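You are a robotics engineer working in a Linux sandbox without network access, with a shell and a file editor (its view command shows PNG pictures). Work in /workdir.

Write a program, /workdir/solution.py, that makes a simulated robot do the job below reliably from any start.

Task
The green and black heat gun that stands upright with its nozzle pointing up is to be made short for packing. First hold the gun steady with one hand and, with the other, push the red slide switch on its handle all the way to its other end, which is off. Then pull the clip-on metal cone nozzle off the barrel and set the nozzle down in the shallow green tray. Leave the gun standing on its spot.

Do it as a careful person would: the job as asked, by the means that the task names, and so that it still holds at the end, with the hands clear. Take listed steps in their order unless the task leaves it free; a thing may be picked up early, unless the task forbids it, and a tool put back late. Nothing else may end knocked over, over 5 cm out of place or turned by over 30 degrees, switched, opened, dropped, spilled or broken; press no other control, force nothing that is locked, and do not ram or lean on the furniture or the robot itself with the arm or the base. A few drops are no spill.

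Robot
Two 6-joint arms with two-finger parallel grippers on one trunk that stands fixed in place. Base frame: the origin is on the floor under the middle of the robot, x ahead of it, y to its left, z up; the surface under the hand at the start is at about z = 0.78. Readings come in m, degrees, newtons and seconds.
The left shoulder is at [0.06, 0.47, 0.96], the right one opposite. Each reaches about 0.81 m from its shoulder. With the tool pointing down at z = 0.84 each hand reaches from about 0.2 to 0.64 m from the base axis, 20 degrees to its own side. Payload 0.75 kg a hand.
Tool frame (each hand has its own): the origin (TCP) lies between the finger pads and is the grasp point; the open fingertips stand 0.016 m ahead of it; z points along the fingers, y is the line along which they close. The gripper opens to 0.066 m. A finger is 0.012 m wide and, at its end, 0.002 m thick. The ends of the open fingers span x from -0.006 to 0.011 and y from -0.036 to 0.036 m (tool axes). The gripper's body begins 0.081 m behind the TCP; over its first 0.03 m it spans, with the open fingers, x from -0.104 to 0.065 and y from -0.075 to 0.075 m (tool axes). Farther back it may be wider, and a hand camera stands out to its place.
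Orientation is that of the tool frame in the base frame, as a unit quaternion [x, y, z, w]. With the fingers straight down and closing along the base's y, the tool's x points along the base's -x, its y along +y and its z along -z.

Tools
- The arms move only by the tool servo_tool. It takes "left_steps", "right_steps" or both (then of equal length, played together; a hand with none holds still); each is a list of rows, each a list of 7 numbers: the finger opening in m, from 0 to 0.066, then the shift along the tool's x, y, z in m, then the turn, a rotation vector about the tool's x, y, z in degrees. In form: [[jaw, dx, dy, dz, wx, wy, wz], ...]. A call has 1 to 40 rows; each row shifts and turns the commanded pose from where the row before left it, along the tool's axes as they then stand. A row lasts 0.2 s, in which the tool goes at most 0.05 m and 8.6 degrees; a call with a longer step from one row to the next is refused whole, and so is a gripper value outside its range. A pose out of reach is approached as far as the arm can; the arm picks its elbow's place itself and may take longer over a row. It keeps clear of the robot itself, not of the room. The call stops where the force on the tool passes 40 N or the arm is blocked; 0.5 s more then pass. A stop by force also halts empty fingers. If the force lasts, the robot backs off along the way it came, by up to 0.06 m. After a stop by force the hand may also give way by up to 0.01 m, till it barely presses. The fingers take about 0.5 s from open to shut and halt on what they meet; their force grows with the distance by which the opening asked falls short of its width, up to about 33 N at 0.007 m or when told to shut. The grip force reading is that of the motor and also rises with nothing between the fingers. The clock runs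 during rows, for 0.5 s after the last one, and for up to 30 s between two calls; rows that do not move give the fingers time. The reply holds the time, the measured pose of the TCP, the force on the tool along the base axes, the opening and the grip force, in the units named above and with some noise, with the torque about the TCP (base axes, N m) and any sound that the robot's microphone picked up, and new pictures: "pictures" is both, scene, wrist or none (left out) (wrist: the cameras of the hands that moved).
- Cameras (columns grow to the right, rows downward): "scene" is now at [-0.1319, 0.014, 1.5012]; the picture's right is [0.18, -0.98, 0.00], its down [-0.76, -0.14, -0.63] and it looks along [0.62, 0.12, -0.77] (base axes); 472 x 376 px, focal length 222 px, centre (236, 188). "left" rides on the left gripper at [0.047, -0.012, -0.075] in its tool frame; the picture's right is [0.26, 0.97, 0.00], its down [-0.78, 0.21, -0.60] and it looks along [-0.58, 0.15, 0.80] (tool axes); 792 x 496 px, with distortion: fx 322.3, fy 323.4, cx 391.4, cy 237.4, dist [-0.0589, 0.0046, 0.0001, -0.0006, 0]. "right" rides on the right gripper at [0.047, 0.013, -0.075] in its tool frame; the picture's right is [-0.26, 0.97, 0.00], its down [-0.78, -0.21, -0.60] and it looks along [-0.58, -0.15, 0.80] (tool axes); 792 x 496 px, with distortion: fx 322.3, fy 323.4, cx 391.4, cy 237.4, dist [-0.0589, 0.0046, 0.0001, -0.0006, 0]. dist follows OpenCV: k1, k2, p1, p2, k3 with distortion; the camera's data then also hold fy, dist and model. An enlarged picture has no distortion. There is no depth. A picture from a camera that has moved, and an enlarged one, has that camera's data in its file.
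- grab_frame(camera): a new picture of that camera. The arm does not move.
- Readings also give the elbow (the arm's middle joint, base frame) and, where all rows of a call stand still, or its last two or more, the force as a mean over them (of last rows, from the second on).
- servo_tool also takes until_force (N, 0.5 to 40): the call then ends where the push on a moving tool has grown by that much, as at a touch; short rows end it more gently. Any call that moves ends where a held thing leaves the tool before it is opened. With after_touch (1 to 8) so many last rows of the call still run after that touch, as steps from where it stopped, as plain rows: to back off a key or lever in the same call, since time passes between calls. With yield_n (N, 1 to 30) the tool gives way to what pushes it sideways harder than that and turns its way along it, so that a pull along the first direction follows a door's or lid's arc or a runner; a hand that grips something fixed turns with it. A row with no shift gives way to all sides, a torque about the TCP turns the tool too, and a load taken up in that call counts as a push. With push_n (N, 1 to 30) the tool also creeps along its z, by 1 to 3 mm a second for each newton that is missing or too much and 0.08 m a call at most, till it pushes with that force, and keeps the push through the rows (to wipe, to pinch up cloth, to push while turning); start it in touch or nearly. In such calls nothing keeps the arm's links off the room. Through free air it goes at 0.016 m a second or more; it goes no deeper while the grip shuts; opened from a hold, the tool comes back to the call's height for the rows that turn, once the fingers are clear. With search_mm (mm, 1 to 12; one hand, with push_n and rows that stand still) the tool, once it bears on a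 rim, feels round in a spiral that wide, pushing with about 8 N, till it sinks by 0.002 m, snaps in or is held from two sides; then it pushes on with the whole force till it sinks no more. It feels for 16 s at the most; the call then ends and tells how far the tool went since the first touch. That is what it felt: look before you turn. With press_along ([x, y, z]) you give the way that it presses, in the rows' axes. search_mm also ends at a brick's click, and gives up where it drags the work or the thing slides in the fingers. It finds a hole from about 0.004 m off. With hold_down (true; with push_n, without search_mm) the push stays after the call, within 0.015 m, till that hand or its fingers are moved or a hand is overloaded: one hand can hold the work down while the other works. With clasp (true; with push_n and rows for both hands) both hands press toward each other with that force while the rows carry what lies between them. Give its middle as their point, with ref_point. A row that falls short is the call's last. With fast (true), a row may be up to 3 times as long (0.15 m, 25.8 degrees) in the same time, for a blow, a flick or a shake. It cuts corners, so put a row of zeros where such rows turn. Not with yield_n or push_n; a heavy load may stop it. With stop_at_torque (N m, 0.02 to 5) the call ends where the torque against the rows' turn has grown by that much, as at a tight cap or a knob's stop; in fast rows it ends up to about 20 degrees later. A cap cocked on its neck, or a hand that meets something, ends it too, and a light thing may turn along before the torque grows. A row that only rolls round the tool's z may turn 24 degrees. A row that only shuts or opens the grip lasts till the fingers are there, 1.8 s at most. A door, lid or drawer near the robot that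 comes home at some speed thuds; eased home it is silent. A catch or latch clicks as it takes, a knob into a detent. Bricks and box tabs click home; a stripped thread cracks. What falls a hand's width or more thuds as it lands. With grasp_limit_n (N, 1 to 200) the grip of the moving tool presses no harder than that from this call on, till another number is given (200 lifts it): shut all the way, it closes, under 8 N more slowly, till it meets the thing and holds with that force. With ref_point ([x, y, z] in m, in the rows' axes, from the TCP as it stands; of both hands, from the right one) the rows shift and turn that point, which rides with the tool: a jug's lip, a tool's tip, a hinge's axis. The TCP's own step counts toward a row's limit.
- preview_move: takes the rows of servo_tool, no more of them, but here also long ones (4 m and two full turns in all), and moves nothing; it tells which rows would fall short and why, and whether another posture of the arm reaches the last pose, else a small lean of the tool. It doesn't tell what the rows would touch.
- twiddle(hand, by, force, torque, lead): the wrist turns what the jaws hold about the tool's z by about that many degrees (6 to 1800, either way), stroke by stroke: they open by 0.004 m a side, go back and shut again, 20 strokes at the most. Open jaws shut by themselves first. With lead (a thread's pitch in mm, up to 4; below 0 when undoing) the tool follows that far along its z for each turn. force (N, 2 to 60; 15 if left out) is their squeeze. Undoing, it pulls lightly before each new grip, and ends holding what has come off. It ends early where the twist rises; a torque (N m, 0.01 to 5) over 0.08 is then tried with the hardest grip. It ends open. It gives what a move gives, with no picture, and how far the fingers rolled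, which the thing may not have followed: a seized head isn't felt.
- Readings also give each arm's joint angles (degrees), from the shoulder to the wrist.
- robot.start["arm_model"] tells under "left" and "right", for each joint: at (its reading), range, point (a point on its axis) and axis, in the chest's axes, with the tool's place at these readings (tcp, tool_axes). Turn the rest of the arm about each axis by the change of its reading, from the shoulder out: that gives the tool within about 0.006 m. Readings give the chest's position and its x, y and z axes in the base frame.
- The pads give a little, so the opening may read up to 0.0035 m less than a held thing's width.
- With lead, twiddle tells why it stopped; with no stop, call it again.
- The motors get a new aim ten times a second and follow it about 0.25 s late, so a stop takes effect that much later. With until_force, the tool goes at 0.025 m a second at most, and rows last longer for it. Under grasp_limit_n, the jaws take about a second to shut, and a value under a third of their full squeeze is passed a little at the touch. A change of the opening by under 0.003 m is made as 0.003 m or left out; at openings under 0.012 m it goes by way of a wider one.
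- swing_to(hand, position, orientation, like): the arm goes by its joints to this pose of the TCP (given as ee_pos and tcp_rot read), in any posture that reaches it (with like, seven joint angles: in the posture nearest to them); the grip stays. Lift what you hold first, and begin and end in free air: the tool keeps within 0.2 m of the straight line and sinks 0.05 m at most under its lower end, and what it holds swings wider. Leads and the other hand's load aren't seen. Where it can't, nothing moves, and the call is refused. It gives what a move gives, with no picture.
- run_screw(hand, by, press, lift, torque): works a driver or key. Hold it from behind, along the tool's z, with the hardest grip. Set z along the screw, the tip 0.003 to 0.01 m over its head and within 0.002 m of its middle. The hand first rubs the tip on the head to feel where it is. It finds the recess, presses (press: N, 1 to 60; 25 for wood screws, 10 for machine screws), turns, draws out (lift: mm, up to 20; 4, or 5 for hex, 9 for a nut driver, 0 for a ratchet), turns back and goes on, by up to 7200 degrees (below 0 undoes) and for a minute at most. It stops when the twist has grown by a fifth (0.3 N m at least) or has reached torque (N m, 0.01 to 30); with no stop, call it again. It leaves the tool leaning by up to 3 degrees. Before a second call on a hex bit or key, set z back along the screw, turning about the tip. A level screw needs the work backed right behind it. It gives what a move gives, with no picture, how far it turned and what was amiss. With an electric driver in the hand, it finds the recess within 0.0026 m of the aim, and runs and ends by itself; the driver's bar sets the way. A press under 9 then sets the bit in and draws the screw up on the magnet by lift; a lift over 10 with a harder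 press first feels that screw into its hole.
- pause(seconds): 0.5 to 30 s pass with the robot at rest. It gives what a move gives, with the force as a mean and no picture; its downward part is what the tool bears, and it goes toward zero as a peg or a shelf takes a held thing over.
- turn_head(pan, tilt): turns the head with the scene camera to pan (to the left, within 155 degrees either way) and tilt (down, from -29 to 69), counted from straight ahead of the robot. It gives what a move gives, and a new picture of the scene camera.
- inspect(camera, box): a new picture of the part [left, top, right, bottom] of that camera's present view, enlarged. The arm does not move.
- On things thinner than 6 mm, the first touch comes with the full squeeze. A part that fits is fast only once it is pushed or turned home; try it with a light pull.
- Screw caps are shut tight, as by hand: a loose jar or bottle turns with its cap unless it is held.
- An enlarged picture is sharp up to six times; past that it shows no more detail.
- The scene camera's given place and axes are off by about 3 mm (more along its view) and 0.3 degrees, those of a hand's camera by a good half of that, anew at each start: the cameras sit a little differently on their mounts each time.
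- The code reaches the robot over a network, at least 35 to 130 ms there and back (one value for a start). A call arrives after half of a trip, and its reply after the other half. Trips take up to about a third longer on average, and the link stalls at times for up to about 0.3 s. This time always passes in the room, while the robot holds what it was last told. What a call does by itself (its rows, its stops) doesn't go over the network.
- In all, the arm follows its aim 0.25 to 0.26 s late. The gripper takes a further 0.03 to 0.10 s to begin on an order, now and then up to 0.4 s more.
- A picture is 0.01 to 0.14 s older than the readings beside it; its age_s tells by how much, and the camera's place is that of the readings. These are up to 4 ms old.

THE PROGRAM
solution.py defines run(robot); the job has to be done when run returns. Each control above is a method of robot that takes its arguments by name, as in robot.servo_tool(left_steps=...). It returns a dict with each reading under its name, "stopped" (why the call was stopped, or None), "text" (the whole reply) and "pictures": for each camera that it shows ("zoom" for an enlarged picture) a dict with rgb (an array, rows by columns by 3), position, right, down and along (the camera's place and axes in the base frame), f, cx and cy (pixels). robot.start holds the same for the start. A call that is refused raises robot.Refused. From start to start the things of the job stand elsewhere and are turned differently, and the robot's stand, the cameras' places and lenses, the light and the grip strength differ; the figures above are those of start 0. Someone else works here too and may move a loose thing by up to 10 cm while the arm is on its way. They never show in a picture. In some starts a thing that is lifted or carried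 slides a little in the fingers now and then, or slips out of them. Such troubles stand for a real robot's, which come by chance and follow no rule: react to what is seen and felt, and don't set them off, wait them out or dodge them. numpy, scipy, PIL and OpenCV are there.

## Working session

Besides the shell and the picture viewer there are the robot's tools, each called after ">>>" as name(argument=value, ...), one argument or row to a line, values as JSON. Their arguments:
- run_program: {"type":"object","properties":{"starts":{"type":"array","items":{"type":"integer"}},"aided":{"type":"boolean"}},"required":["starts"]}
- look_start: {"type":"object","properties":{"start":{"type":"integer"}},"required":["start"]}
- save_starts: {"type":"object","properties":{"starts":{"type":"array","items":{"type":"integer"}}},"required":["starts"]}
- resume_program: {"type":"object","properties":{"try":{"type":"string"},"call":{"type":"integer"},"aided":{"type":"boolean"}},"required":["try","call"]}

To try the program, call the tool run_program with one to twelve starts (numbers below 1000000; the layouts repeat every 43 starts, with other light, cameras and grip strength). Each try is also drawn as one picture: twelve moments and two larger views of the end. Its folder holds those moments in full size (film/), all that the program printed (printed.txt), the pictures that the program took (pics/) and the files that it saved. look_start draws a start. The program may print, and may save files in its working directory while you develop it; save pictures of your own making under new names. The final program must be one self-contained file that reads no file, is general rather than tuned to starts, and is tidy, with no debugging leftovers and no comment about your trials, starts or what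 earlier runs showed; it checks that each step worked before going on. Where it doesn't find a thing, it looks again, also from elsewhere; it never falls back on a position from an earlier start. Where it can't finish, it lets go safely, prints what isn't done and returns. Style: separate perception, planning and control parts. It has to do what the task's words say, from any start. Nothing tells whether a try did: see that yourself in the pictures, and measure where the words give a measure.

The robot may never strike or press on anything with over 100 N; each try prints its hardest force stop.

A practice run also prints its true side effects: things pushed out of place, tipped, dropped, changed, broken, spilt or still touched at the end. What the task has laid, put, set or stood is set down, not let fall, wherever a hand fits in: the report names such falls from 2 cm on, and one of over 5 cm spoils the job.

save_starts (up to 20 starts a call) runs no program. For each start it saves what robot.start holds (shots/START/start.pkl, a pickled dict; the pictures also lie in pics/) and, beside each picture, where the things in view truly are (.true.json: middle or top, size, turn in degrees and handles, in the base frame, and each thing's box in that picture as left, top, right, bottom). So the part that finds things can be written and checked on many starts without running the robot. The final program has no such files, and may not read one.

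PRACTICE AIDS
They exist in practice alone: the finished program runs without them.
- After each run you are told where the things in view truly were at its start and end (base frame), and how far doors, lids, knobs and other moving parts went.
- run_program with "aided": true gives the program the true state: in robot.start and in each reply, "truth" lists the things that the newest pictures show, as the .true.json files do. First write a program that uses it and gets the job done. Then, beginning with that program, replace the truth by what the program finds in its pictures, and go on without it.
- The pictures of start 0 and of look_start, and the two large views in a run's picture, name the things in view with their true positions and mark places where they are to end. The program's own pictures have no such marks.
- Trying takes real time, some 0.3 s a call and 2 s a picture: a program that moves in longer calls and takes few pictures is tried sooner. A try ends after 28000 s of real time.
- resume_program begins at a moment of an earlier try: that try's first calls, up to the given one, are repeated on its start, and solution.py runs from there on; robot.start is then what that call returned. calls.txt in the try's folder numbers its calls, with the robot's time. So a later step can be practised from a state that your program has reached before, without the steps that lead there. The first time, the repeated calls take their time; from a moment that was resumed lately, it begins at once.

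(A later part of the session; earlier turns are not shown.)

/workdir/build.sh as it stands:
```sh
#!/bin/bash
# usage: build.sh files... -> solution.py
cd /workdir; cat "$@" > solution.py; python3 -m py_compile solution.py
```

>>> run_program(
  starts=[2173,2174,2175,2176,2177,2178,2179,2180,2181,4308,4320,4331],
  aided=true,
)

```text
start 2173: the program ran to its end; ended at 183 s after 190 calls; force stops 0; side effects: none; picture: runs/059_start2173/film.png
truly, at the start (base frame, m): standing heat gun middle [0.365, 0.039, 0.906], turned -39.0 degrees; standing heat gun switch middle [0.358, 0.031, 0.868], slid to 0.016 (shut 0.0, open 0.016); clip-on cone nozzle middle [0.406, 0.09, 1.046], turned -39.0 degrees; passed tray top [0.354, 0.302, 0.784], turned -11.0 degrees; parts tray middle [0.44, -0.449, 0.84], turned 89.0 degrees; passed tray middle [0.354, 0.302, 0.795], turned -11.0 degrees
truly, at the end (base frame, m): standing heat gun middle [0.375, 0.04, 0.906], turned -38.0 degrees; standing heat gun switch middle [0.378, 0.043, 0.874], slid to 0.0 (shut 0.0, open 0.016); clip-on cone nozzle middle [0.426, 0.285, 0.814], turned 72.0 degrees; passed tray top [0.356, 0.302, 0.784], turned -11.0 degrees; parts tray middle [0.44, -0.449, 0.84], turned 89.0 degrees
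truly, parts that move: standing heat gun switch slides from 0 (shut) to 16 (open) mm: 16 at the start, -0 to 16 on the way, 0 at the end

start 2174: the program ran to its end; ended at 179 s after 171 calls; force stops 0; side effects: none; picture: runs/059_start2174/film.png
truly, at the start (base frame, m): standing heat gun middle [0.428, -0.108, 0.906], turned -2.0 degrees; standing heat gun switch middle [0.427, -0.119, 0.868], slid to 0.016 (shut 0.0, open 0.016); clip-on cone nozzle middle [0.43, -0.043, 1.046], turned -2.0 degrees; passed tray top [0.422, 0.212, 0.784], turned -160.0 degrees; passed tray middle [0.422, 0.212, 0.795], turned -160.0 degrees; parts tray middle [0.44, -0.42, 0.84], turned 89.0 degrees
truly, at the end (base frame, m): standing heat gun middle [0.434, -0.104, 0.906], turned -2.0 degrees; standing heat gun switch middle [0.435, -0.1, 0.874], slid to 0.0 (shut 0.0, open 0.016); clip-on cone nozzle middle [0.46, 0.218, 0.814], turned 115.0 degrees; passed tray top [0.423, 0.211, 0.784], turned -160.0 degrees; parts tray middle [0.44, -0.42, 0.84], turned 89.0 degrees
truly, parts that move: standing heat gun switch slides from 0 (shut) to 16 (open) mm: 16 at the start, -0 to 16 on the way, 0 at the end

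start 2175: the program ran to its end; ended at 158 s after 157 calls; force stops 0; side effects: none; picture: runs/059_start2175/film.png
truly, at the start (base frame, m): standing heat gun middle [0.42, -0.162, 0.906], turned -26.0 degrees; standing heat gun switch middle [0.416, -0.172, 0.868], slid to 0.016 (shut 0.0, open 0.016); clip-on cone nozzle middle [0.449, -0.104, 1.046], turned -26.0 degrees; passed tray top [0.397, 0.126, 0.784], turned -7.0 degrees
truly, at the end (base frame, m): standing heat gun middle [0.426, -0.158, 0.906], turned -26.0 degrees; standing heat gun switch middle [0.427, -0.154, 0.874], slid to 0.0 (shut 0.0, open 0.016); clip-on cone nozzle middle [0.342, 0.106, 0.814], turned -12.0 degrees; passed tray top [0.397, 0.127, 0.784], turned -7.0 degrees; parts tray middle [0.39, -0.497, 0.84], turned 89.0 degrees
truly, parts that move: standing heat gun switch slides from 0 (shut) to 16 (open) mm: 16 at the start, -0 to 16 on the way, 0 at the end

start 2176: the program ran to its end; ended at 175 s after 163 calls; force stops 0; side effects: none; picture: runs/059_start2176/film.png
truly, at the start (base frame, m): standing heat gun middle [0.446, -0.088, 0.906], turned -38.0 degrees; standing heat gun switch middle [0.439, -0.096, 0.868], slid to 0.016 (shut 0.0, open 0.016); clip-on cone nozzle middle [0.486, -0.037, 1.046], turned -38.0 degrees; passed tray top [0.406, 0.224, 0.784], turned 82.0 degrees; passed tray middle [0.406, 0.224, 0.795], turned 82.0 degrees
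truly, at the end (base frame, m): standing heat gun middle [0.445, -0.095, 0.906], turned -35.0 degrees; standing heat gun switch middle [0.448, -0.092, 0.874], slid to 0.0 (shut 0.0, open 0.016); clip-on cone nozzle middle [0.392, 0.188, 0.814], turned -54.0 degrees; passed tray top [0.41, 0.222, 0.784], turned 82.0 degrees; parts tray middle [0.39, -0.418, 0.84], turned 89.0 degrees
truly, parts that move: standing heat gun switch slides from 0 (shut) to 16 (open) mm: 16 at the start, -0 to 16 on the way, 0 at the end

start 2177: the program ran to its end; ended at 200 s after 185 calls; force stops 0; side effects: none; picture: runs/059_start2177/film.png
truly, at the start (base frame, m): standing heat gun middle [0.327, -0.195, 0.906], turned -33.0 degrees; standing heat gun switch middle [0.321, -0.204, 0.868], slid to 0.016 (shut 0.0, open 0.016); clip-on cone nozzle middle [0.363, -0.141, 1.046], turned -33.0 degrees; passed tray top [0.379, 0.297, 0.784], turned 28.0 degrees; passed tray middle [0.379, 0.297, 0.795], turned 28.0 degrees
truly, at the end (base frame, m): standing heat gun middle [0.338, -0.19, 0.906], turned -34.0 degrees; standing heat gun switch middle [0.34, -0.186, 0.874], slid to 0.0 (shut 0.0, open 0.016); clip-on cone nozzle middle [0.431, 0.302, 0.814], turned 69.0 degrees; passed tray top [0.38, 0.298, 0.784], turned 28.0 degrees; parts tray middle [0.44, -0.47, 0.84], turned 89.0 degrees
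truly, parts that move: standing heat gun switch slides from 0 (shut) to 16 (open) mm: 16 at the start, -0 to 16 on the way, 0 at the end

start 2178: the program ran to its end; ended at 146 s after 153 calls; force stops 0; side effects: none; picture: runs/059_start2178/film.png
truly, at the start (base frame, m): standing heat gun middle [0.335, -0.041, 0.906], turned -41.0 degrees; standing heat gun switch middle [0.328, -0.049, 0.868], slid to 0.016 (shut 0.0, open 0.016); clip-on cone nozzle middle [0.378, 0.008, 1.046], turned -41.0 degrees; passed tray top [0.383, 0.286, 0.784], turned -26.0 degrees; passed tray middle [0.383, 0.286, 0.795], turned -26.0 degrees
truly, at the end (base frame, m): standing heat gun middle [0.333, -0.04, 0.906], turned -42.0 degrees; standing heat gun switch middle [0.336, -0.037, 0.874], slid to 0.0 (shut 0.0, open 0.016); clip-on cone nozzle middle [0.446, 0.292, 0.814], turned 49.0 degrees; passed tray top [0.383, 0.297, 0.784], turned -25.0 degrees; parts tray middle [0.39, -0.569, 0.84], turned 89.0 degrees
truly, parts that move: standing heat gun switch slides from 0 (shut) to 16 (open) mm: 16 at the start, -0 to 16 on the way, 0 at the end

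start 2179: the program ran to its end; ended at 184 s after 185 calls; force stops 0; side effects: none; picture: runs/059_start2179/film.png
truly, at the start (base frame, m): standing heat gun middle [0.572, 0.027, 0.906], turned 32.0 degrees; clip-on cone nozzle middle [0.537, 0.082, 1.046], turned 32.0 degrees; passed tray top [0.433, 0.343, 0.784], turned -144.0 degrees; parts tray middle [0.49, -0.485, 0.84], turned 89.0 degrees; passed tray middle [0.433, 0.343, 0.795], turned -144.0 degrees
truly, at the end (base frame, m): standing heat gun middle [0.574, 0.025, 0.906], turned 32.0 degrees; standing heat gun switch middle [0.572, 0.028, 0.874], slid to 0.0 (shut 0.0, open 0.016); clip-on cone nozzle middle [0.469, 0.403, 0.814], turned 159.0 degrees; passed tray top [0.443, 0.34, 0.784], turned -145.0 degrees; parts tray middle [0.49, -0.485, 0.84], turned 89.0 degrees
truly, parts that move: standing heat gun switch slides from 0 (shut) to 16 (open) mm: 16 at the start, -0 to 16 on the way, 0 at the end

start 2180: the program ran to its end; ended at 168 s after 165 calls; force stops 0; side effects: none; picture: runs/059_start2180/film.png
truly, at the start (base frame, m): standing heat gun middle [0.334, -0.148, 0.906], turned 105.0 degrees; standing heat gun switch middle [0.344, -0.146, 0.868], slid to 0.016 (shut 0.0, open 0.016); clip-on cone nozzle middle [0.271, -0.165, 1.046], turned 105.0 degrees; passed tray top [0.358, 0.071, 0.784], turned 37.0 degrees
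truly, at the end (base frame, m): standing heat gun middle [0.33, -0.16, 0.906], turned 104.0 degrees; standing heat gun switch middle [0.326, -0.161, 0.874], slid to 0.0 (shut 0.0, open 0.016); clip-on cone nozzle middle [0.306, 0.044, 0.814], turned 29.0 degrees; passed tray top [0.359, 0.072, 0.784], turned 37.0 degrees; parts tray middle [0.39, -0.595, 0.84], turned 89.0 degrees
truly, parts that move: standing heat gun switch slides from 0 (shut) to 16 (open) mm: 16 at the start, -0 to 16 on the way, 0 at the end

start 2181: the program ran to its end; ended at 239 s after 240 calls; force stops 0; side effects: none; picture: runs/059_start2181/film.png
truly, at the start (base frame, m): standing heat gun middle [0.305, -0.357, 0.906], turned 37.0 degrees; standing heat gun switch middle [0.311, -0.366, 0.868], slid to 0.016 (shut 0.0, open 0.016); clip-on cone nozzle middle [0.266, -0.305, 1.046], turned 37.0 degrees; passed tray top [0.408, -0.096, 0.784], turned 92.0 degrees
truly, at the end (base frame, m): standing heat gun middle [0.307, -0.35, 0.906], turned 36.0 degrees; standing heat gun switch middle [0.305, -0.346, 0.874], slid to 0.0 (shut 0.0, open 0.016); clip-on cone nozzle middle [0.418, -0.093, 0.814], turned 54.0 degrees; passed tray top [0.407, -0.095, 0.784], turned 92.0 degrees
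truly, parts that move: standing heat gun switch slides from 0 (shut) to 16 (open) mm: 16 at the start, -0 to 16 on the way, 0 at the end

start 4308: the program ran to its end; ended at 295 s after 275 calls; force stops 0; side effects: none; picture: runs/059_start4308/film.png
truly, at the start (base frame, m): standing heat gun middle [0.327, -0.29, 0.906], turned -160.0 degrees; standing heat gun switch middle [0.324, -0.28, 0.868], slid to 0.016 (shut 0.0, open 0.016); clip-on cone nozzle middle [0.35, -0.351, 1.046], turned -160.0 degrees; passed tray top [0.371, -0.007, 0.784], turned 142.0 degrees
truly, at the end (base frame, m): standing heat gun middle [0.34, -0.288, 0.906], turned -160.0 degrees; standing heat gun switch middle [0.341, -0.292, 0.874], slid to 0.0 (shut 0.0, open 0.016); clip-on cone nozzle middle [0.432, -0.021, 0.814], turned 142.0 degrees; passed tray top [0.373, 0.001, 0.784], turned 142.0 degrees; parts tray middle [0.39, -0.663, 0.84], turned 89.0 degrees
truly, parts that move: standing heat gun switch slides from 0 (shut) to 16 (open) mm: 16 at the start, -0 to 16 on the way, 0 at the end

start 4320: the program ran to its end; ended at 258 s after 251 calls; force stops 0; side effects: none; picture: runs/059_start4320/film.png
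truly, at the start (base frame, m): standing heat gun middle [0.328, -0.318, 0.906], turned -45.0 degrees; standing heat gun switch middle [0.321, -0.326, 0.868], slid to 0.016 (shut 0.0, open 0.016); clip-on cone nozzle middle [0.374, -0.272, 1.046], turned -45.0 degrees; passed tray top [0.366, 0.03, 0.784], turned 120.0 degrees
truly, at the end (base frame, m): standing heat gun middle [0.332, -0.325, 0.906], turned -39.0 degrees; standing heat gun switch middle [0.334, -0.322, 0.874], slid to 0.0 (shut 0.0, open 0.016); clip-on cone nozzle middle [0.361, 0.026, 0.814], turned -87.0 degrees; passed tray top [0.367, 0.031, 0.784], turned 120.0 degrees
truly, parts that move: standing heat gun switch slides from 0 (shut) to 16 (open) mm: 16 at the start, -0 to 16 on the way, 0 at the end

start 4331: the program ran to its end; ended at 239 s after 238 calls; force stops 0; side effects: none; picture: runs/059_start4331/film.png
truly, at the start (base frame, m): standing heat gun middle [0.305, -0.357, 0.906], turned 37.0 degrees; standing heat gun switch middle [0.311, -0.366, 0.868], slid to 0.016 (shut 0.0, open 0.016); clip-on cone nozzle middle [0.266, -0.305, 1.046], turned 37.0 degrees; passed tray top [0.408, -0.096, 0.784], turned 92.0 degrees; passed tray middle [0.408, -0.096, 0.795], turned 92.0 degrees
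truly, at the end (base frame, m): standing heat gun middle [0.311, -0.352, 0.906], turned 41.0 degrees; standing heat gun switch middle [0.309, -0.349, 0.874], slid to 0.0 (shut 0.0, open 0.016); clip-on cone nozzle middle [0.452, -0.138, 0.814], turned 36.0 degrees; passed tray top [0.415, -0.095, 0.784], turned 94.0 degrees
truly, parts that move: standing heat gun switch slides from 0 (shut) to 16 (open) mm: 16 at the start, -0 to 16 on the way, 0 at the end
```

```bash
cd /workdir; python3 rep.py 059
```

```text
059_start2173 ongun:0.54 L0.0 R0.1 c2 c5 p15/F7 R0.4 L0.2 pop t7/2 t9/7 T t2/2 end183.1
059_start2174 ongun:0.63 L0.3 R0.1 c3 c6 p17/F10 R0.5 L0.4 pop14 t21/4? t18/17 T t16/14 end179.0
059_start2175 ongun:0.66 L0.5 R0.1 c11 c14 p18/F17 R0.1 pop t1/3 t13/9 T t14/9 end157.5
059_start2176 ongun:0.72 R1.4 L0.5 c15 c15 p20/F18 L0.9 pop20 t10/3 t28/22 T t26/20 t7/0 end174.1
059_start2177 ongun:0.61 L0.5 R0.1 c17 c17 p18/F20 R0.4 L1.4 pop12 t4/0 t35/33 T t32/31 t4/2 end199.4
059_start2178 ongun:0.80 R1.1 L0.1 c8 c8 p17/F10 L0.0 pop20 t4/3 t3/2 T t4/1 end146.1
059_start2179 ongun:0.54 L0.1 R0.2 c10 c14 p14/F17 R0.8 L0.2 pop t5/1 t6/4 T t5/3 end184.0
059_start2180 ongun:0.60 L0.1 R0.2 c6 c6 p21/F8 R0.1 pop18 t12/7 t22/21 T t22/21 end167.4
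059_start2181 ongun:0.62 SHIFT R0.8 T L0.4 R0.0 c5 c7 p17/F10 R0.1 pop14 t8/3 t19/13 T t8/2 SHIFT R0.8 T end238.4
059_start4308 ongun:0.49 SHIFT R0.6 T R0.0 L0.5 c2 c2 p17/F5 L2.9 R0.0 pop16 t5/3 t7/3 T t6/4 SHIFT R0.3 T end294.6
059_start4320 ongun:0.59 SHIFT R0.3 T L0.6 R0.0 c8 c11 p16/F14 R0.1 pop16 t6/1 t24/22 T t22/20 SHIFT R0.3 T end258.1
059_start4331 ongun:0.58 SHIFT R0.6 T L0.7 R0.0 c2 c2 p21/F5 R0.1 pop16 t9/3 t18/12 T t8/1 SHIFT R0.7 T end238.6
```

```bash
cd /workdir; ./build.sh parts/*.py; python3 exp/lint.py; python3 -m pyflakes solution.py 2>&1 | head; grep -n "open(\|pickle\|truth\|print(" solution.py; wc solution.py; python3 -c "import solution"
```

```text
1902 lines; functions without docstring: ['run', '__init__', '__init__', 'views_from_hands']
python3.13: No module named pyflakes
1893:        print(f'Not done: the switch is not off and the nozzle was left on ({trouble}).')
1897:            print(f'Not done: the nozzle is not in the tray ({trouble}).')
1901:            print(f'Not done: {undone} ({trouble}).')
 1901 11032 91073 solution.py
```

>>> run_program(
  starts=[32,33,34,35,36,37,38,39,40,41,42],
)

```text
start 32: the program ran to its end; ended at 127 s after 131 calls; force stops 0; side effects: none; picture: runs/060_start32/film.png
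truly, at the start (base frame, m): standing heat gun middle [0.327, -0.236, 0.906], turned 2.0 degrees; standing heat gun switch middle [0.327, -0.247, 0.868], slid to 0.016 (shut 0.0, open 0.016); clip-on cone nozzle middle [0.324, -0.171, 1.046], turned 2.0 degrees; passed tray top [0.492, -0.027, 0.784], turned -99.0 degrees
truly, at the end (base frame, m): standing heat gun middle [0.32, -0.229, 0.906], turned -7.0 degrees; standing heat gun switch middle [0.32, -0.225, 0.874], slid to 0.0 (shut 0.0, open 0.016); clip-on cone nozzle middle [0.517, -0.086, 0.814], turned -53.0 degrees; passed tray top [0.492, -0.026, 0.784], turned -99.0 degrees
truly, parts that move: standing heat gun switch slides from 0 (shut) to 16 (open) mm: 16 at the start, -0 to 16 on the way, 0 at the end

start 33: the program ran to its end; ended at 174 s after 180 calls; force stops 0; side effects: none; picture: runs/060_start33/film.png
truly, at the start (base frame, m): standing heat gun middle [0.375, -0.105, 0.906], turned 113.0 degrees; standing heat gun switch middle [0.385, -0.1, 0.868], slid to 0.016 (shut 0.0, open 0.016); clip-on cone nozzle middle [0.315, -0.13, 1.046], turned 113.0 degrees; passed tray top [0.387, 0.168, 0.784], turned -66.0 degrees; passed tray middle [0.387, 0.168, 0.795], turned -66.0 degrees
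truly, at the end (base frame, m): standing heat gun middle [0.373, -0.102, 0.906], turned 114.0 degrees; standing heat gun switch middle [0.369, -0.103, 0.874], slid to 0.0 (shut 0.0, open 0.016); clip-on cone nozzle middle [0.381, 0.113, 0.814], turned 124.0 degrees; passed tray top [0.388, 0.167, 0.784], turned -66.0 degrees; parts tray middle [0.39, -0.634, 0.84], turned 89.0 degrees
truly, parts that move: standing heat gun switch slides from 0 (shut) to 16 (open) mm: 16 at the start, -0 to 16 on the way, 0 at the end

start 34: the program ran to its end; ended at 180 s after 167 calls; force stops 0; side effects: none; picture: runs/060_start34/film.png
truly, at the start (base frame, m): standing heat gun middle [0.482, -0.124, 0.906], turned -28.0 degrees; standing heat gun switch middle [0.477, -0.133, 0.868], slid to 0.016 (shut 0.0, open 0.016); clip-on cone nozzle middle [0.512, -0.066, 1.046], turned -28.0 degrees; passed tray top [0.344, 0.165, 0.784], turned -26.0 degrees; passed tray middle [0.344, 0.165, 0.795], turned -26.0 degrees
truly, at the end (base frame, m): standing heat gun middle [0.486, -0.12, 0.906], turned -27.0 degrees; standing heat gun switch middle [0.487, -0.116, 0.874], slid to 0.0 (shut 0.0, open 0.016); clip-on cone nozzle middle [0.335, 0.135, 0.814], turned -71.0 degrees; passed tray top [0.35, 0.156, 0.784], turned -26.0 degrees; parts tray middle [0.39, -0.501, 0.84], turned 89.0 degrees
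truly, parts that move: standing heat gun switch slides from 0 (shut) to 16 (open) mm: 16 at the start, -0 to 16 on the way, 0 at the end

start 35: the program ran to its end; ended at 173 s after 173 calls; force stops 0; side effects: none; picture: runs/060_start35/film.png
truly, at the start (base frame, m): standing heat gun middle [0.409, -0.182, 0.906], turned 33.0 degrees; standing heat gun switch middle [0.415, -0.191, 0.868], slid to 0.016 (shut 0.0, open 0.016); clip-on cone nozzle middle [0.374, -0.127, 1.046], turned 33.0 degrees; passed tray top [0.45, 0.2, 0.784], turned 42.0 degrees
truly, at the end (base frame, m): standing heat gun middle [0.411, -0.184, 0.906], turned 32.0 degrees; standing heat gun switch middle [0.409, -0.181, 0.874], slid to 0.0 (shut 0.0, open 0.016); clip-on cone nozzle middle [0.442, 0.153, 0.814], turned 5.0 degrees; passed tray top [0.452, 0.201, 0.784], turned 42.0 degrees; parts tray middle [0.44, -0.592, 0.84], turned 89.0 degrees
truly, parts that move: standing heat gun switch slides from 0 (shut) to 16 (open) mm: 16 at the start, -0 to 16 on the way, 0 at the end

start 36: the program ran to its end; ended at 293 s after 273 calls; force stops 0; side effects: none; picture: runs/060_start36/film.png
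truly, at the start (base frame, m): standing heat gun middle [0.456, -0.145, 0.906], turned -122.0 degrees; standing heat gun switch middle [0.446, -0.139, 0.868], slid to 0.016 (shut 0.0, open 0.016); clip-on cone nozzle middle [0.511, -0.179, 1.046], turned -122.0 degrees; passed tray top [0.401, 0.242, 0.784], turned -16.0 degrees; passed tray middle [0.401, 0.242, 0.795], turned -16.0 degrees
truly, at the end (base frame, m): standing heat gun middle [0.455, -0.147, 0.906], turned -120.0 degrees; standing heat gun switch middle [0.459, -0.149, 0.874], slid to 0.0 (shut 0.0, open 0.016); clip-on cone nozzle middle [0.445, 0.245, 0.814], turned -55.0 degrees; passed tray top [0.4, 0.245, 0.784], turned -16.0 degrees; parts tray middle [0.444, -0.6, 0.84], turned 89.0 degrees
truly, parts that move: standing heat gun switch slides from 0 (shut) to 16 (open) mm: 16 at the start, 0 to 16 on the way, 0 at the end

start 37: the program ran to its end; ended at 145 s after 18 calls; force stops 0; side effects: none; picture: runs/060_start37/film.png
truly, at the start (base frame, m): standing heat gun middle [0.422, -0.301, 0.906], turned -88.0 degrees; standing heat gun switch middle [0.411, -0.301, 0.868], slid to 0.016 (shut 0.0, open 0.016); clip-on cone nozzle middle [0.487, -0.298, 1.046], turned -88.0 degrees; passed tray top [0.432, -0.049, 0.784], turned 16.0 degrees
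truly, at the end (base frame, m): standing heat gun middle [0.422, -0.301, 0.906], turned -88.0 degrees; standing heat gun switch middle [0.411, -0.301, 0.868], slid to 0.016 (shut 0.0, open 0.016); clip-on cone nozzle middle [0.487, -0.298, 1.046], turned -88.0 degrees; passed tray top [0.432, -0.049, 0.784], turned 16.0 degrees
truly, parts that move: standing heat gun switch slides from 0 (shut) to 16 (open) mm: 16 at the start, 16 to 16 on the way, 16 at the end
Not done: the switch is not off and the nozzle was left on (the gun is out of reach of one arm).

start 38: the program ran to its end; ended at 181 s after 169 calls; force stops 0; side effects: none; picture: runs/060_start38/film.png
truly, at the start (base frame, m): standing heat gun middle [0.445, -0.168, 0.906], turned 33.0 degrees; standing heat gun switch middle [0.451, -0.177, 0.868], slid to 0.016 (shut 0.0, open 0.016); clip-on cone nozzle middle [0.41, -0.114, 1.046], turned 33.0 degrees; passed tray top [0.484, 0.09, 0.784], turned 172.0 degrees
truly, at the end (base frame, m): standing heat gun middle [0.448, -0.171, 0.906], turned 33.0 degrees; standing heat gun switch middle [0.446, -0.168, 0.874], slid to 0.0 (shut 0.0, open 0.016); clip-on cone nozzle middle [0.532, 0.118, 0.814], turned 130.0 degrees; passed tray top [0.482, 0.092, 0.784], turned 172.0 degrees
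truly, parts that move: standing heat gun switch slides from 0 (shut) to 16 (open) mm: 16 at the start, -0 to 16 on the way, 0 at the end

start 39: the program ran to its end; ended at 251 s after 244 calls; force stops 0; side effects: none; picture: runs/060_start39/film.png
truly, at the start (base frame, m): standing heat gun middle [0.467, -0.314, 0.906], turned -10.0 degrees; standing heat gun switch middle [0.465, -0.325, 0.868], slid to 0.016 (shut 0.0, open 0.016); clip-on cone nozzle middle [0.478, -0.25, 1.046], turned -10.0 degrees; passed tray top [0.399, 0.066, 0.784], turned 2.0 degrees; parts tray middle [0.39, -0.683, 0.84], turned 89.0 degrees
truly, at the end (base frame, m): standing heat gun middle [0.465, -0.317, 0.906], turned -10.0 degrees; standing heat gun switch middle [0.466, -0.313, 0.874], slid to 0.0 (shut 0.0, open 0.016); clip-on cone nozzle middle [0.366, 0.041, 0.814], turned -7.0 degrees; passed tray top [0.4, 0.068, 0.784], turned 2.0 degrees
truly, parts that move: standing heat gun switch slides from 0 (shut) to 16 (open) mm: 16 at the start, 0 to 16 on the way, 0 at the end

start 40: the program ran to its end; ended at 141 s after 145 calls; force stops 0; side effects: none; picture: runs/060_start40/film.png
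truly, at the start (base frame, m): standing heat gun middle [0.4, -0.009, 0.906], turned -168.0 degrees; standing heat gun switch middle [0.398, 0.001, 0.868], slid to 0.016 (shut 0.0, open 0.016); clip-on cone nozzle middle [0.413, -0.073, 1.046], turned -168.0 degrees; passed tray top [0.382, 0.261, 0.784], turned 63.0 degrees; passed tray middle [0.382, 0.261, 0.795], turned 63.0 degrees
truly, at the end (base frame, m): standing heat gun middle [0.404, -0.012, 0.906], turned -169.0 degrees; standing heat gun switch middle [0.405, -0.016, 0.874], slid to 0.0 (shut 0.0, open 0.016); clip-on cone nozzle middle [0.366, 0.204, 0.814], turned 154.0 degrees; passed tray top [0.381, 0.26, 0.784], turned 63.0 degrees; parts tray middle [0.39, -0.435, 0.84], turned 89.0 degrees
truly, parts that move: standing heat gun switch slides from 0 (shut) to 16 (open) mm: 16 at the start, -0 to 16 on the way, 0 at the end

start 41: the program ran to its end; ended at 177 s after 169 calls; force stops 0; side effects: none; picture: runs/060_start41/film.png
truly, at the start (base frame, m): standing heat gun middle [0.323, -0.148, 0.906], turned 2.0 degrees; standing heat gun switch middle [0.323, -0.159, 0.868], slid to 0.016 (shut 0.0, open 0.016); clip-on cone nozzle middle [0.32, -0.083, 1.046], turned 2.0 degrees; passed tray top [0.473, 0.228, 0.784], turned 163.0 degrees
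truly, at the end (base frame, m): standing heat gun middle [0.327, -0.146, 0.906], turned 3.0 degrees; standing heat gun switch middle [0.327, -0.142, 0.874], slid to 0.0 (shut 0.0, open 0.016); clip-on cone nozzle middle [0.524, 0.249, 0.814], turned 114.0 degrees; passed tray top [0.474, 0.228, 0.784], turned 163.0 degrees; parts tray middle [0.44, -0.579, 0.84], turned 89.0 degrees
truly, parts that move: standing heat gun switch slides from 0 (shut) to 16 (open) mm: 16 at the start, -0 to 16 on the way, 0 at the end

start 42: the program ran to its end; ended at 198 s after 202 calls; force stops 0; side effects: none; picture: runs/060_start42/film.png
truly, at the start (base frame, m): standing heat gun middle [0.505, -0.14, 0.906], turned -32.0 degrees; standing heat gun switch middle [0.499, -0.149, 0.868], slid to 0.016 (shut 0.0, open 0.016); clip-on cone nozzle middle [0.539, -0.085, 1.046], turned -32.0 degrees; passed tray top [0.443, 0.247, 0.784], turned 86.0 degrees
truly, at the end (base frame, m): standing heat gun middle [0.514, -0.131, 0.906], turned -31.0 degrees; standing heat gun switch middle [0.516, -0.127, 0.874], slid to 0.0 (shut 0.0, open 0.016); clip-on cone nozzle middle [0.422, 0.206, 0.814], turned -83.0 degrees; passed tray top [0.443, 0.25, 0.784], turned 85.0 degrees; parts tray middle [0.49, -0.468, 0.84], turned 89.0 degrees
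truly, parts that move: standing heat gun switch slides from 0 (shut) to 16 (open) mm: 16 at the start, -0 to 16 on the way, 0 at the end
```

View /workdir/runs/060_start37/film.png

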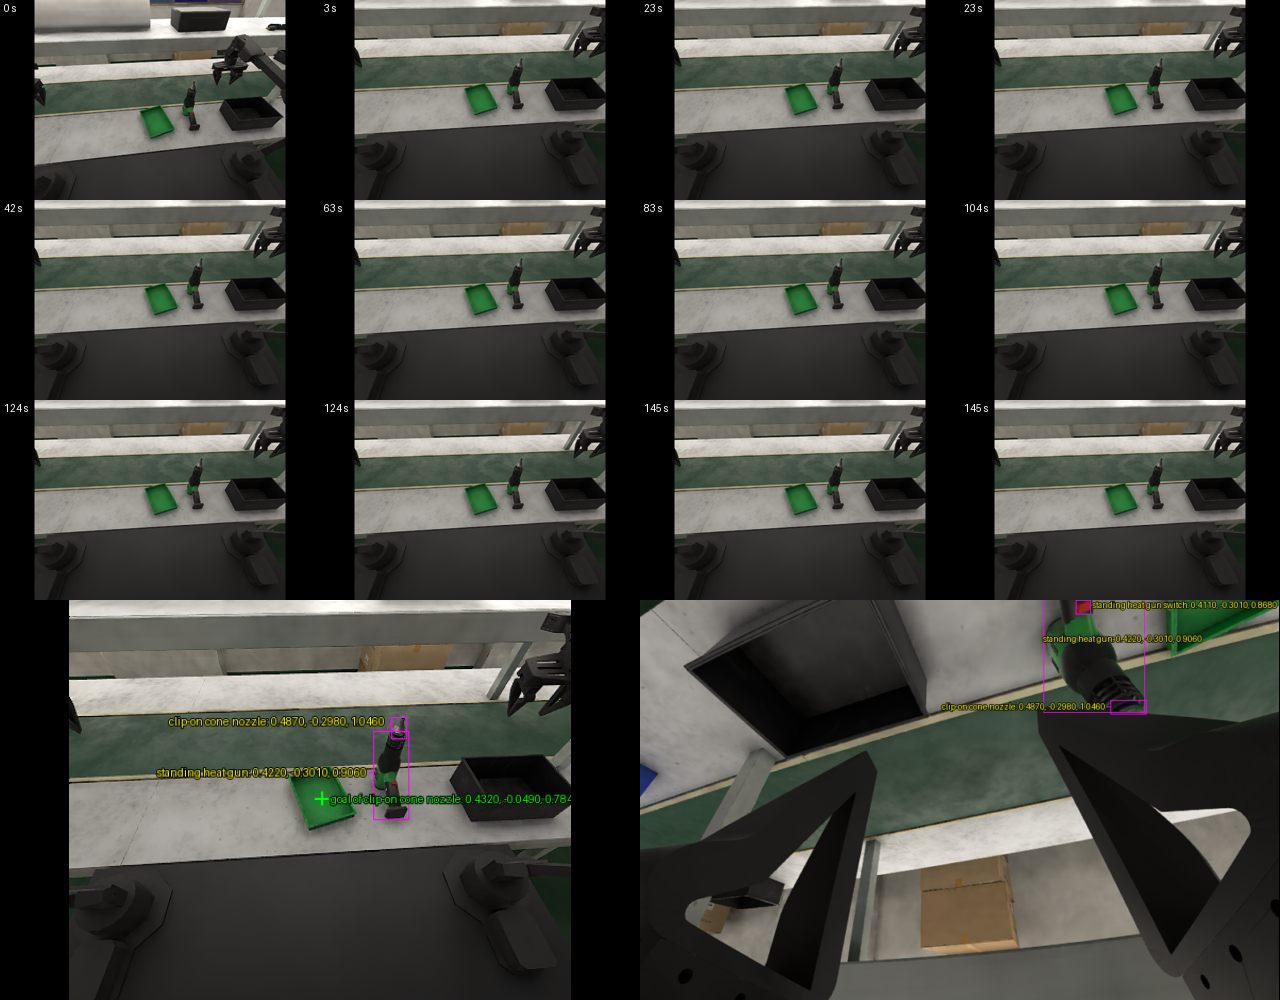

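```bash
cd /workdir; cp solution.py solution_060.py; python3 - <<'E'
from PIL import Image, ImageDraw
ims=[]
for s in range(32,43):
    if s==37: continue
    im=Image.open(f'runs/060_start{s}/film.png').crop((130,740,520,900)); ImageDraw.Draw(im).text((2,2),str(s),fill=(255,0,0)); ims.append(im)
W=Image.new('RGB',(390*3,160*4))
for i,im in enumerate(ims): W.paste(im,(390*(i%3),160*(i//3)))
W.save('m1.png')
E
cat exp/lib.py | head -50; ls exp | tr '\n' ' '; cat exp/t14.py 2>/dev/null | head -40
```

```text
import glob,pickle,json,sys,os,time
_src=''.join(open(f).read() for f in sorted(glob.glob('/workdir/parts/*.py')))
exec(compile(_src,'parts','exec'))
exec(open('/workdir/exp/util.py').read())
base.py dbg.py drop.py e1.py e10.py e2.py e3.py e4.py e5.py e6.py e7.py e8.py e9.py find.py fit0.py gripstat.py lib.py lint.py model0.py moved.py popstat.py sub.py t0.py t1.py t10.py t11.py t12.py t13.py t14.py t15.py t16.py t17.py t18.py t19.py t2.py t20.py t21.py t22.py t23.py t24.py t25.py t26.py t27.py t28.py t29.py t3.py t30.py t31.py t32.py t33.py t34.py t35.py t36.py t37.py t38.py t39.py t4.py t5.py t6.py t7.py t8.py t9.py t_pop.py util.py exec(open('exp/lib.py').read())
def world_of(i):
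    s=pickle.load(open(f'shots/{i}/start.pkl','rb')); tr=json.load(open(f'shots/{i}/pics/000_scene.true.json'))['things']
    v=View(s['pictures']['scene']); G=gun_truth({'truth':tr}); b=Bench(v); T=truth_of({'truth':tr})['passed trayT']
    kins={n:Kinematics(s['arm_model'][n],np.array(s['chest position'])) for n in('left','right')}
    v.hide(gun_solid(G).corners(0.006))
    return kins,World(b,G,standing(*T['top'][:2],np.radians(T['yaw'])),find_clutter(v,b),[])
def desc(s,frame):
    if s is None: return 'None'
    R=(frame@s.grip)[:3,:3]; az=heading(R[:,2]); p=np.arcsin(-R[2,2]); R0=tool_axes(az,p,0); roll=np.arctan2(R[:,0]@R0[:,1],R[:,0]@R0[:,0])
    return '%.1f(az%.0f p%.0f r%.0f q5 %.0f)'%(s.cost,np.degrees(az),np.degrees(p),np.degrees(roll),np.degrees(s.postures[0][4]))
if __name__=='__main__':
  t0=time.time(); print(len(push_grips()),time.time()-t0)
  for i in map(int,sys.argv[1:]):
    kins,w=world_of(i); t0=time.time()
    cost,name,hold=plan_hold(kins,w,[switch_pushes,nozzle_pulls]); t1=time.time()
    print(i,'hdir %.0f'%np.degrees(heading(w.gun[:,0])),'cost %.1f'%cost,name,end=' ')
    if cost<np.inf:
        c,p=best_beside(switch_pushes(kins[OTHER[name]],w),np.vstack(hold.balls[0])); print(desc(hold,w.gun),'push %.1f'%c,desc(p,w.gun),end=' ')
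        c2,n2,h2=plan_hold(kins,w,[nozzle_pulls]); c,p=best_beside(nozzle_pulls(kins[OTHER[n2]],w),np.vstack(h2.balls[0])); print('|',n2,'pull %.1f'%c,desc(p,w.gun),end=' ')
        c,l=best_beside(nozzle_layings(kins[OTHER[n2]],w,inv(p.grip)@pose([0,0,NOZZLE_FOOT]),tray_spots(w)),np.vstack(h2.balls[0])); print('lay',desc(l,np.eye(4)),np.round(apply(inv(w.tray),l.T[:3,3])[:2],2) if l else '',end=' ')
    print('%.1fs'%(t1-t0),flush=True)
```

View /workdir/m1.png

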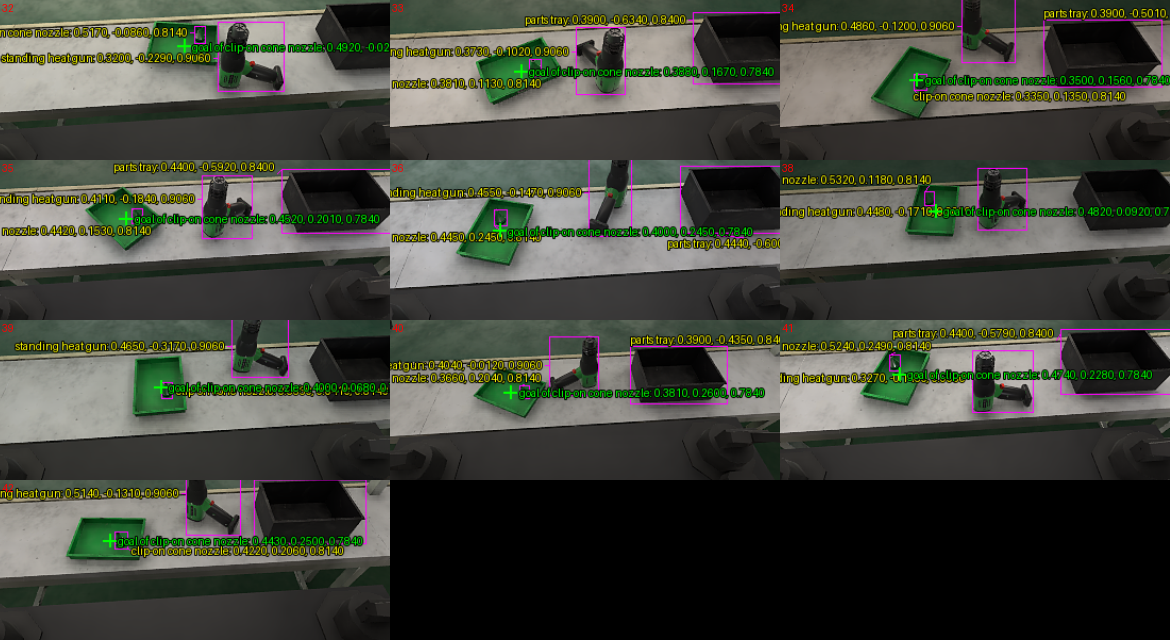

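>>> save_starts(
  starts=[32,33,34,35,36,37,38,39,40,41,42,80,123],
)

```text
shots/32: start.pkl, pics/000_scene.true.json, pics/000_right.true.json, pics/000_left.true.json
shots/33: start.pkl, pics/000_scene.true.json, pics/000_right.true.json, pics/000_left.true.json
shots/34: start.pkl, pics/000_scene.true.json, pics/000_right.true.json, pics/000_left.true.json
shots/35: start.pkl, pics/000_scene.true.json, pics/000_right.true.json, pics/000_left.true.json
shots/36: start.pkl, pics/000_scene.true.json, pics/000_right.true.json, pics/000_left.true.json
shots/37: start.pkl, pics/000_scene.true.json, pics/000_right.true.json, pics/000_left.true.json
shots/38: start.pkl, pics/000_scene.true.json, pics/000_right.true.json, pics/000_left.true.json
shots/39: start.pkl, pics/000_scene.true.json, pics/000_right.true.json, pics/000_left.true.json
shots/40: start.pkl, pics/000_scene.true.json, pics/000_right.true.json, pics/000_left.true.json
shots/41: start.pkl, pics/000_scene.true.json, pics/000_right.true.json, pics/000_left.true.json
shots/42: start.pkl, pics/000_scene.true.json, pics/000_right.true.json, pics/000_left.true.json
shots/80: start.pkl, pics/000_scene.true.json, pics/000_right.true.json, pics/000_left.true.json
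shots/123: start.pkl, pics/000_scene.true.json, pics/000_right.true.json, pics/000_left.true.json
```

```bash
cd /workdir; cat exp/util.py | head -30; ls shots | tr '\n' ' '; sed -n 1,54p parts/35_scene.py; sed -n 108,118p parts/35_scene.py
```

```text
np.set_printoptions(precision=4, suppress=True, linewidth=200)
from PIL import Image
def truth_of(reply):
    return {th['name']+('T' if 'top' in th else ''):th for th in reply.get('truth',[])}
def gun_truth(reply):
    tr=truth_of(reply); g=tr['standing heat gun']; yaw=np.radians(g['yaw']-90); R=rot([0,0,yaw])
    if 'clip-on cone nozzle' in tr: n=tr['clip-on cone nozzle']['centre']
    else: n=np.array(g['centre'])-0.065*R[:,0]
    return pose([n[0],n[1],0.78],R)
def tstr(reply):
    tr=truth_of(reply); g=tr.get('standing heat gun',{}); n=tr.get('clip-on cone nozzle',{})
    return f"gun {g.get('centre')} y{g.get('yaw')} t{g.get('tilt')} sw {tr.get('standing heat gun switch',{}).get('now')} noz {n.get('centre')} t{n.get('tilt')}"
def overlay(view,shape,place,name=None):
    im=(255*(view.rgb/255.)**0.7).astype(np.uint8); im[view.cover<9]=im[view.cover<9]*[1,0.8,0.8]
    for u in view.pixels(apply(place,shape.outline(view,place,3)[0])): im[int(round(u[1])),int(round(u[0]))]=(255,255,0)
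    if name: Image.fromarray(im).save(name)
    return im
def montage(ims,cols,fn):
    h=max(i.shape[0] for i in ims);w=max(i.shape[1] for i in ims)
    W=np.zeros((h*((len(ims)+cols-1)//cols),w*cols,3),np.uint8)
    for k,i in enumerate(ims): W[h*(k//cols):h*(k//cols)+i.shape[0],w*(k%cols):w*(k%cols)+i.shape[1]]=i
    Image.fromarray(W).save(fn)
def rep(a,tag,T=None):
    e='' if T is None else f'err {np.round(1000*(a.T[:3,3]-T[:3,3]),1)}'
    print(f'{tag:9s}{a.name[0]} t={a.reply["clock"]}',a.T[:3,3],e,'F',a.force,'w',a.width,a.reply[a.name+'_grip_force'],a.reply['stopped'] or '',tstr(a.reply))
0 1 10 11 12 123 13 14 15 16 17 18 19 2 20 21 22 23 24 25 26 27 28 29 3 30 31 32 33 34 35 36 37 38 39 4 40 41 42 5 6 7 8 80 9 

CELL = 0.005
GRID = np.array([[(x, y, BENCH) for y in np.arange(-1.0, 0.9, CELL)] for x in np.arange(0.15, 0.85, CELL)])


def from_above(view, image, shift=(0, 0, 0)):
    """An image of the view laid out over the bench's grid, and which cells the view shows."""
    points = apply(inv(view.T), GRID + shift)
    pixels = view.project(points)
    return (cv2.remap(np.float32(image), np.float32(pixels), None, cv2.INTER_LINEAR),
            view.free(pixels) & (points[..., 2] > 0.3 * np.linalg.norm(points, axis=-1)))


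class Bench:
    """The light strip of the work top: its near and far edge and its brightness."""
    WIDTH = 0.365

    def __init__(self, view):
        rgb, seen = from_above(view, view.rgb)
        seen &= np.abs(GRID[..., 1]) < 0.6
        light = rgb.min(axis=2)
        self.level = np.percentile(light[seen], 85)
        self.colour = np.median(rgb[seen & (light >= self.level)], axis=0)
        bare = seen & (light > 0.65 * self.level) & (np.ptp(rgb / self.colour, axis=2) < 0.1)
        share = np.minimum(bare.sum(axis=1) / np.maximum(seen.sum(axis=1), 20), 0.4)
        strips = np.convolve(share, np.ones(round(self.WIDTH / CELL)) * CELL / self.WIDTH, 'valid')
        self.found = strips.max() > 0.25
        self.near = GRID[np.argmax(strips), 0, 0]
        self.far = self.near + self.WIDTH
        self.cells = (GRID[..., 0] > self.near + 0.01) & (GRID[..., 0] < self.far - 0.01)

    def dark(self, view):
        """How surely each pixel is black, from 0 to 1."""
        return np.clip((0.6 - view.rgb.max(axis=2) / self.level) / 0.2, 0, 1)


def gun_candidates(view, bench):
    """Places where a narrow green body seems to stand under a black barrel, the likeliest first."""
    green, dark = view.green(), bench.dark(view)
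    sight = GRID - view.T[:3, 3]
    toward = unit(sight * [1, 1, 0])
    side = np.cross(UP, toward)

    def mean(image, heights, offsets, depth):
        return np.mean([np.multiply(*from_above(view, image, z * UP + y * side - depth * toward))
                        for z in heights for y in offsets], axis=0)

    body = mean(green, (0.025, 0.05, 0.075), (-0.03, -0.015, 0, 0.015, 0.03), 0.025)
    barrel = mean(dark, (0.12, 0.15, 0.18), (-0.015, 0, 0.015), 0.025)
    under = mean(green, (-0.02,), (-0.02, 0, 0.02), 0.04)
    beside = np.minimum(*(mean(np.maximum(green, dark), (0.03, 0.06), (y,), 0) for y in (-0.055, 0.055)))
    score = ndimage.gaussian_filter(np.sqrt(body) * barrel * (1 - under) * (1 - beside), 1) * bench.cells
    peaks = (score == ndimage.maximum_filter(score, 15)) & (score > 0.15)

def find_clutter(view, bench):
    """Boxes round the large dark things on the bench that the view does not hide."""
    dark, seen = from_above(view, bench.dark(view) - view.green())
    patches, _ = ndimage.label(ndimage.binary_opening((dark > 0.5) & seen & bench.cells, np.ones((7, 7))))
    return [upright_box(GRID[rows.start, columns.start] - [CELL, CELL, 0],
                        GRID[rows.stop - 1, columns.stop - 1] + [CELL, CELL, 0.125])
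            for rows, columns in ndimage.find_objects(patches)]


def nozzle_candidates(view, bench, middle):
```

```bash
cd /workdir && ls && cmp solution.py solution_060.py && wc -l parts/*.py && cat exp/t14.py && cat exp/lib.py
```

```text
__pycache__
build.sh
dev.sh
exp
k0.py
lay.py
lg.sh
lg2.sh
m1.png
mont.py
parts
parts_ctx3
parts_ctx5a
parts_ctx6a
parts_ctx6b
parts_ctx7a
parts_ctx7b
parts_ctx7c
pics
rep.py
res.sh
runs
shape.pkl
shots
solution.py
solution_060.py
start0
  105 parts/00_head.py
   70 parts/10_kin.py
  235 parts/20_shapes.py
  212 parts/30_vision.py
  175 parts/35_scene.py
  389 parts/40_plan.py
  168 parts/50_arm.py
  547 parts/60_job.py
 1901 total
exec(open('exp/lib.py').read())
def world_of(i):
    s=pickle.load(open(f'shots/{i}/start.pkl','rb')); tr=json.load(open(f'shots/{i}/pics/000_scene.true.json'))['things']
    v=View(s['pictures']['scene']); G=gun_truth({'truth':tr}); b=Bench(v); T=truth_of({'truth':tr})['passed trayT']
    kins={n:Kinematics(s['arm_model'][n],np.array(s['chest position'])) for n in('left','right')}
    v.hide(gun_solid(G).corners(0.006))
    return kins,World(b,G,standing(*T['top'][:2],np.radians(T['yaw'])),find_clutter(v,b),[])
def desc(s,frame):
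    if s is None: return 'None'
    R=(frame@s.grip)[:3,:3]; az=heading(R[:,2]); p=np.arcsin(-R[2,2]); R0=tool_axes(az,p,0); roll=np.arctan2(R[:,0]@R0[:,1],R[:,0]@R0[:,0])
    return '%.1f(az%.0f p%.0f r%.0f q5 %.0f)'%(s.cost,np.degrees(az),np.degrees(p),np.degrees(roll),np.degrees(s.postures[0][4]))
if __name__=='__main__':
  t0=time.time(); print(len(push_grips()),time.time()-t0)
  for i in map(int,sys.argv[1:]):
    kins,w=world_of(i); t0=time.time()
    cost,name,hold=plan_hold(kins,w,[switch_pushes,nozzle_pulls]); t1=time.time()
    print(i,'hdir %.0f'%np.degrees(heading(w.gun[:,0])),'cost %.1f'%cost,name,end=' ')
    if cost<np.inf:
        c,p=best_beside(switch_pushes(kins[OTHER[name]],w),np.vstack(hold.balls[0])); print(desc(hold,w.gun),'push %.1f'%c,desc(p,w.gun),end=' ')
        c2,n2,h2=plan_hold(kins,w,[nozzle_pulls]); c,p=best_beside(nozzle_pulls(kins[OTHER[n2]],w),np.vstack(h2.balls[0])); print('|',n2,'pull %.1f'%c,desc(p,w.gun),end=' ')
        c,l=best_beside(nozzle_layings(kins[OTHER[n2]],w,inv(p.grip)@pose([0,0,NOZZLE_FOOT]),tray_spots(w)),np.vstack(h2.balls[0])); print('lay',desc(l,np.eye(4)),np.round(apply(inv(w.tray),l.T[:3,3])[:2],2) if l else '',end=' ')
    print('%.1fs'%(t1-t0),flush=True)
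import glob,pickle,json,sys,os,time
_src=''.join(open(f).read() for f in sorted(glob.glob('/workdir/parts/*.py')))
exec(compile(_src,'parts','exec'))
exec(open('/workdir/exp/util.py').read())
```

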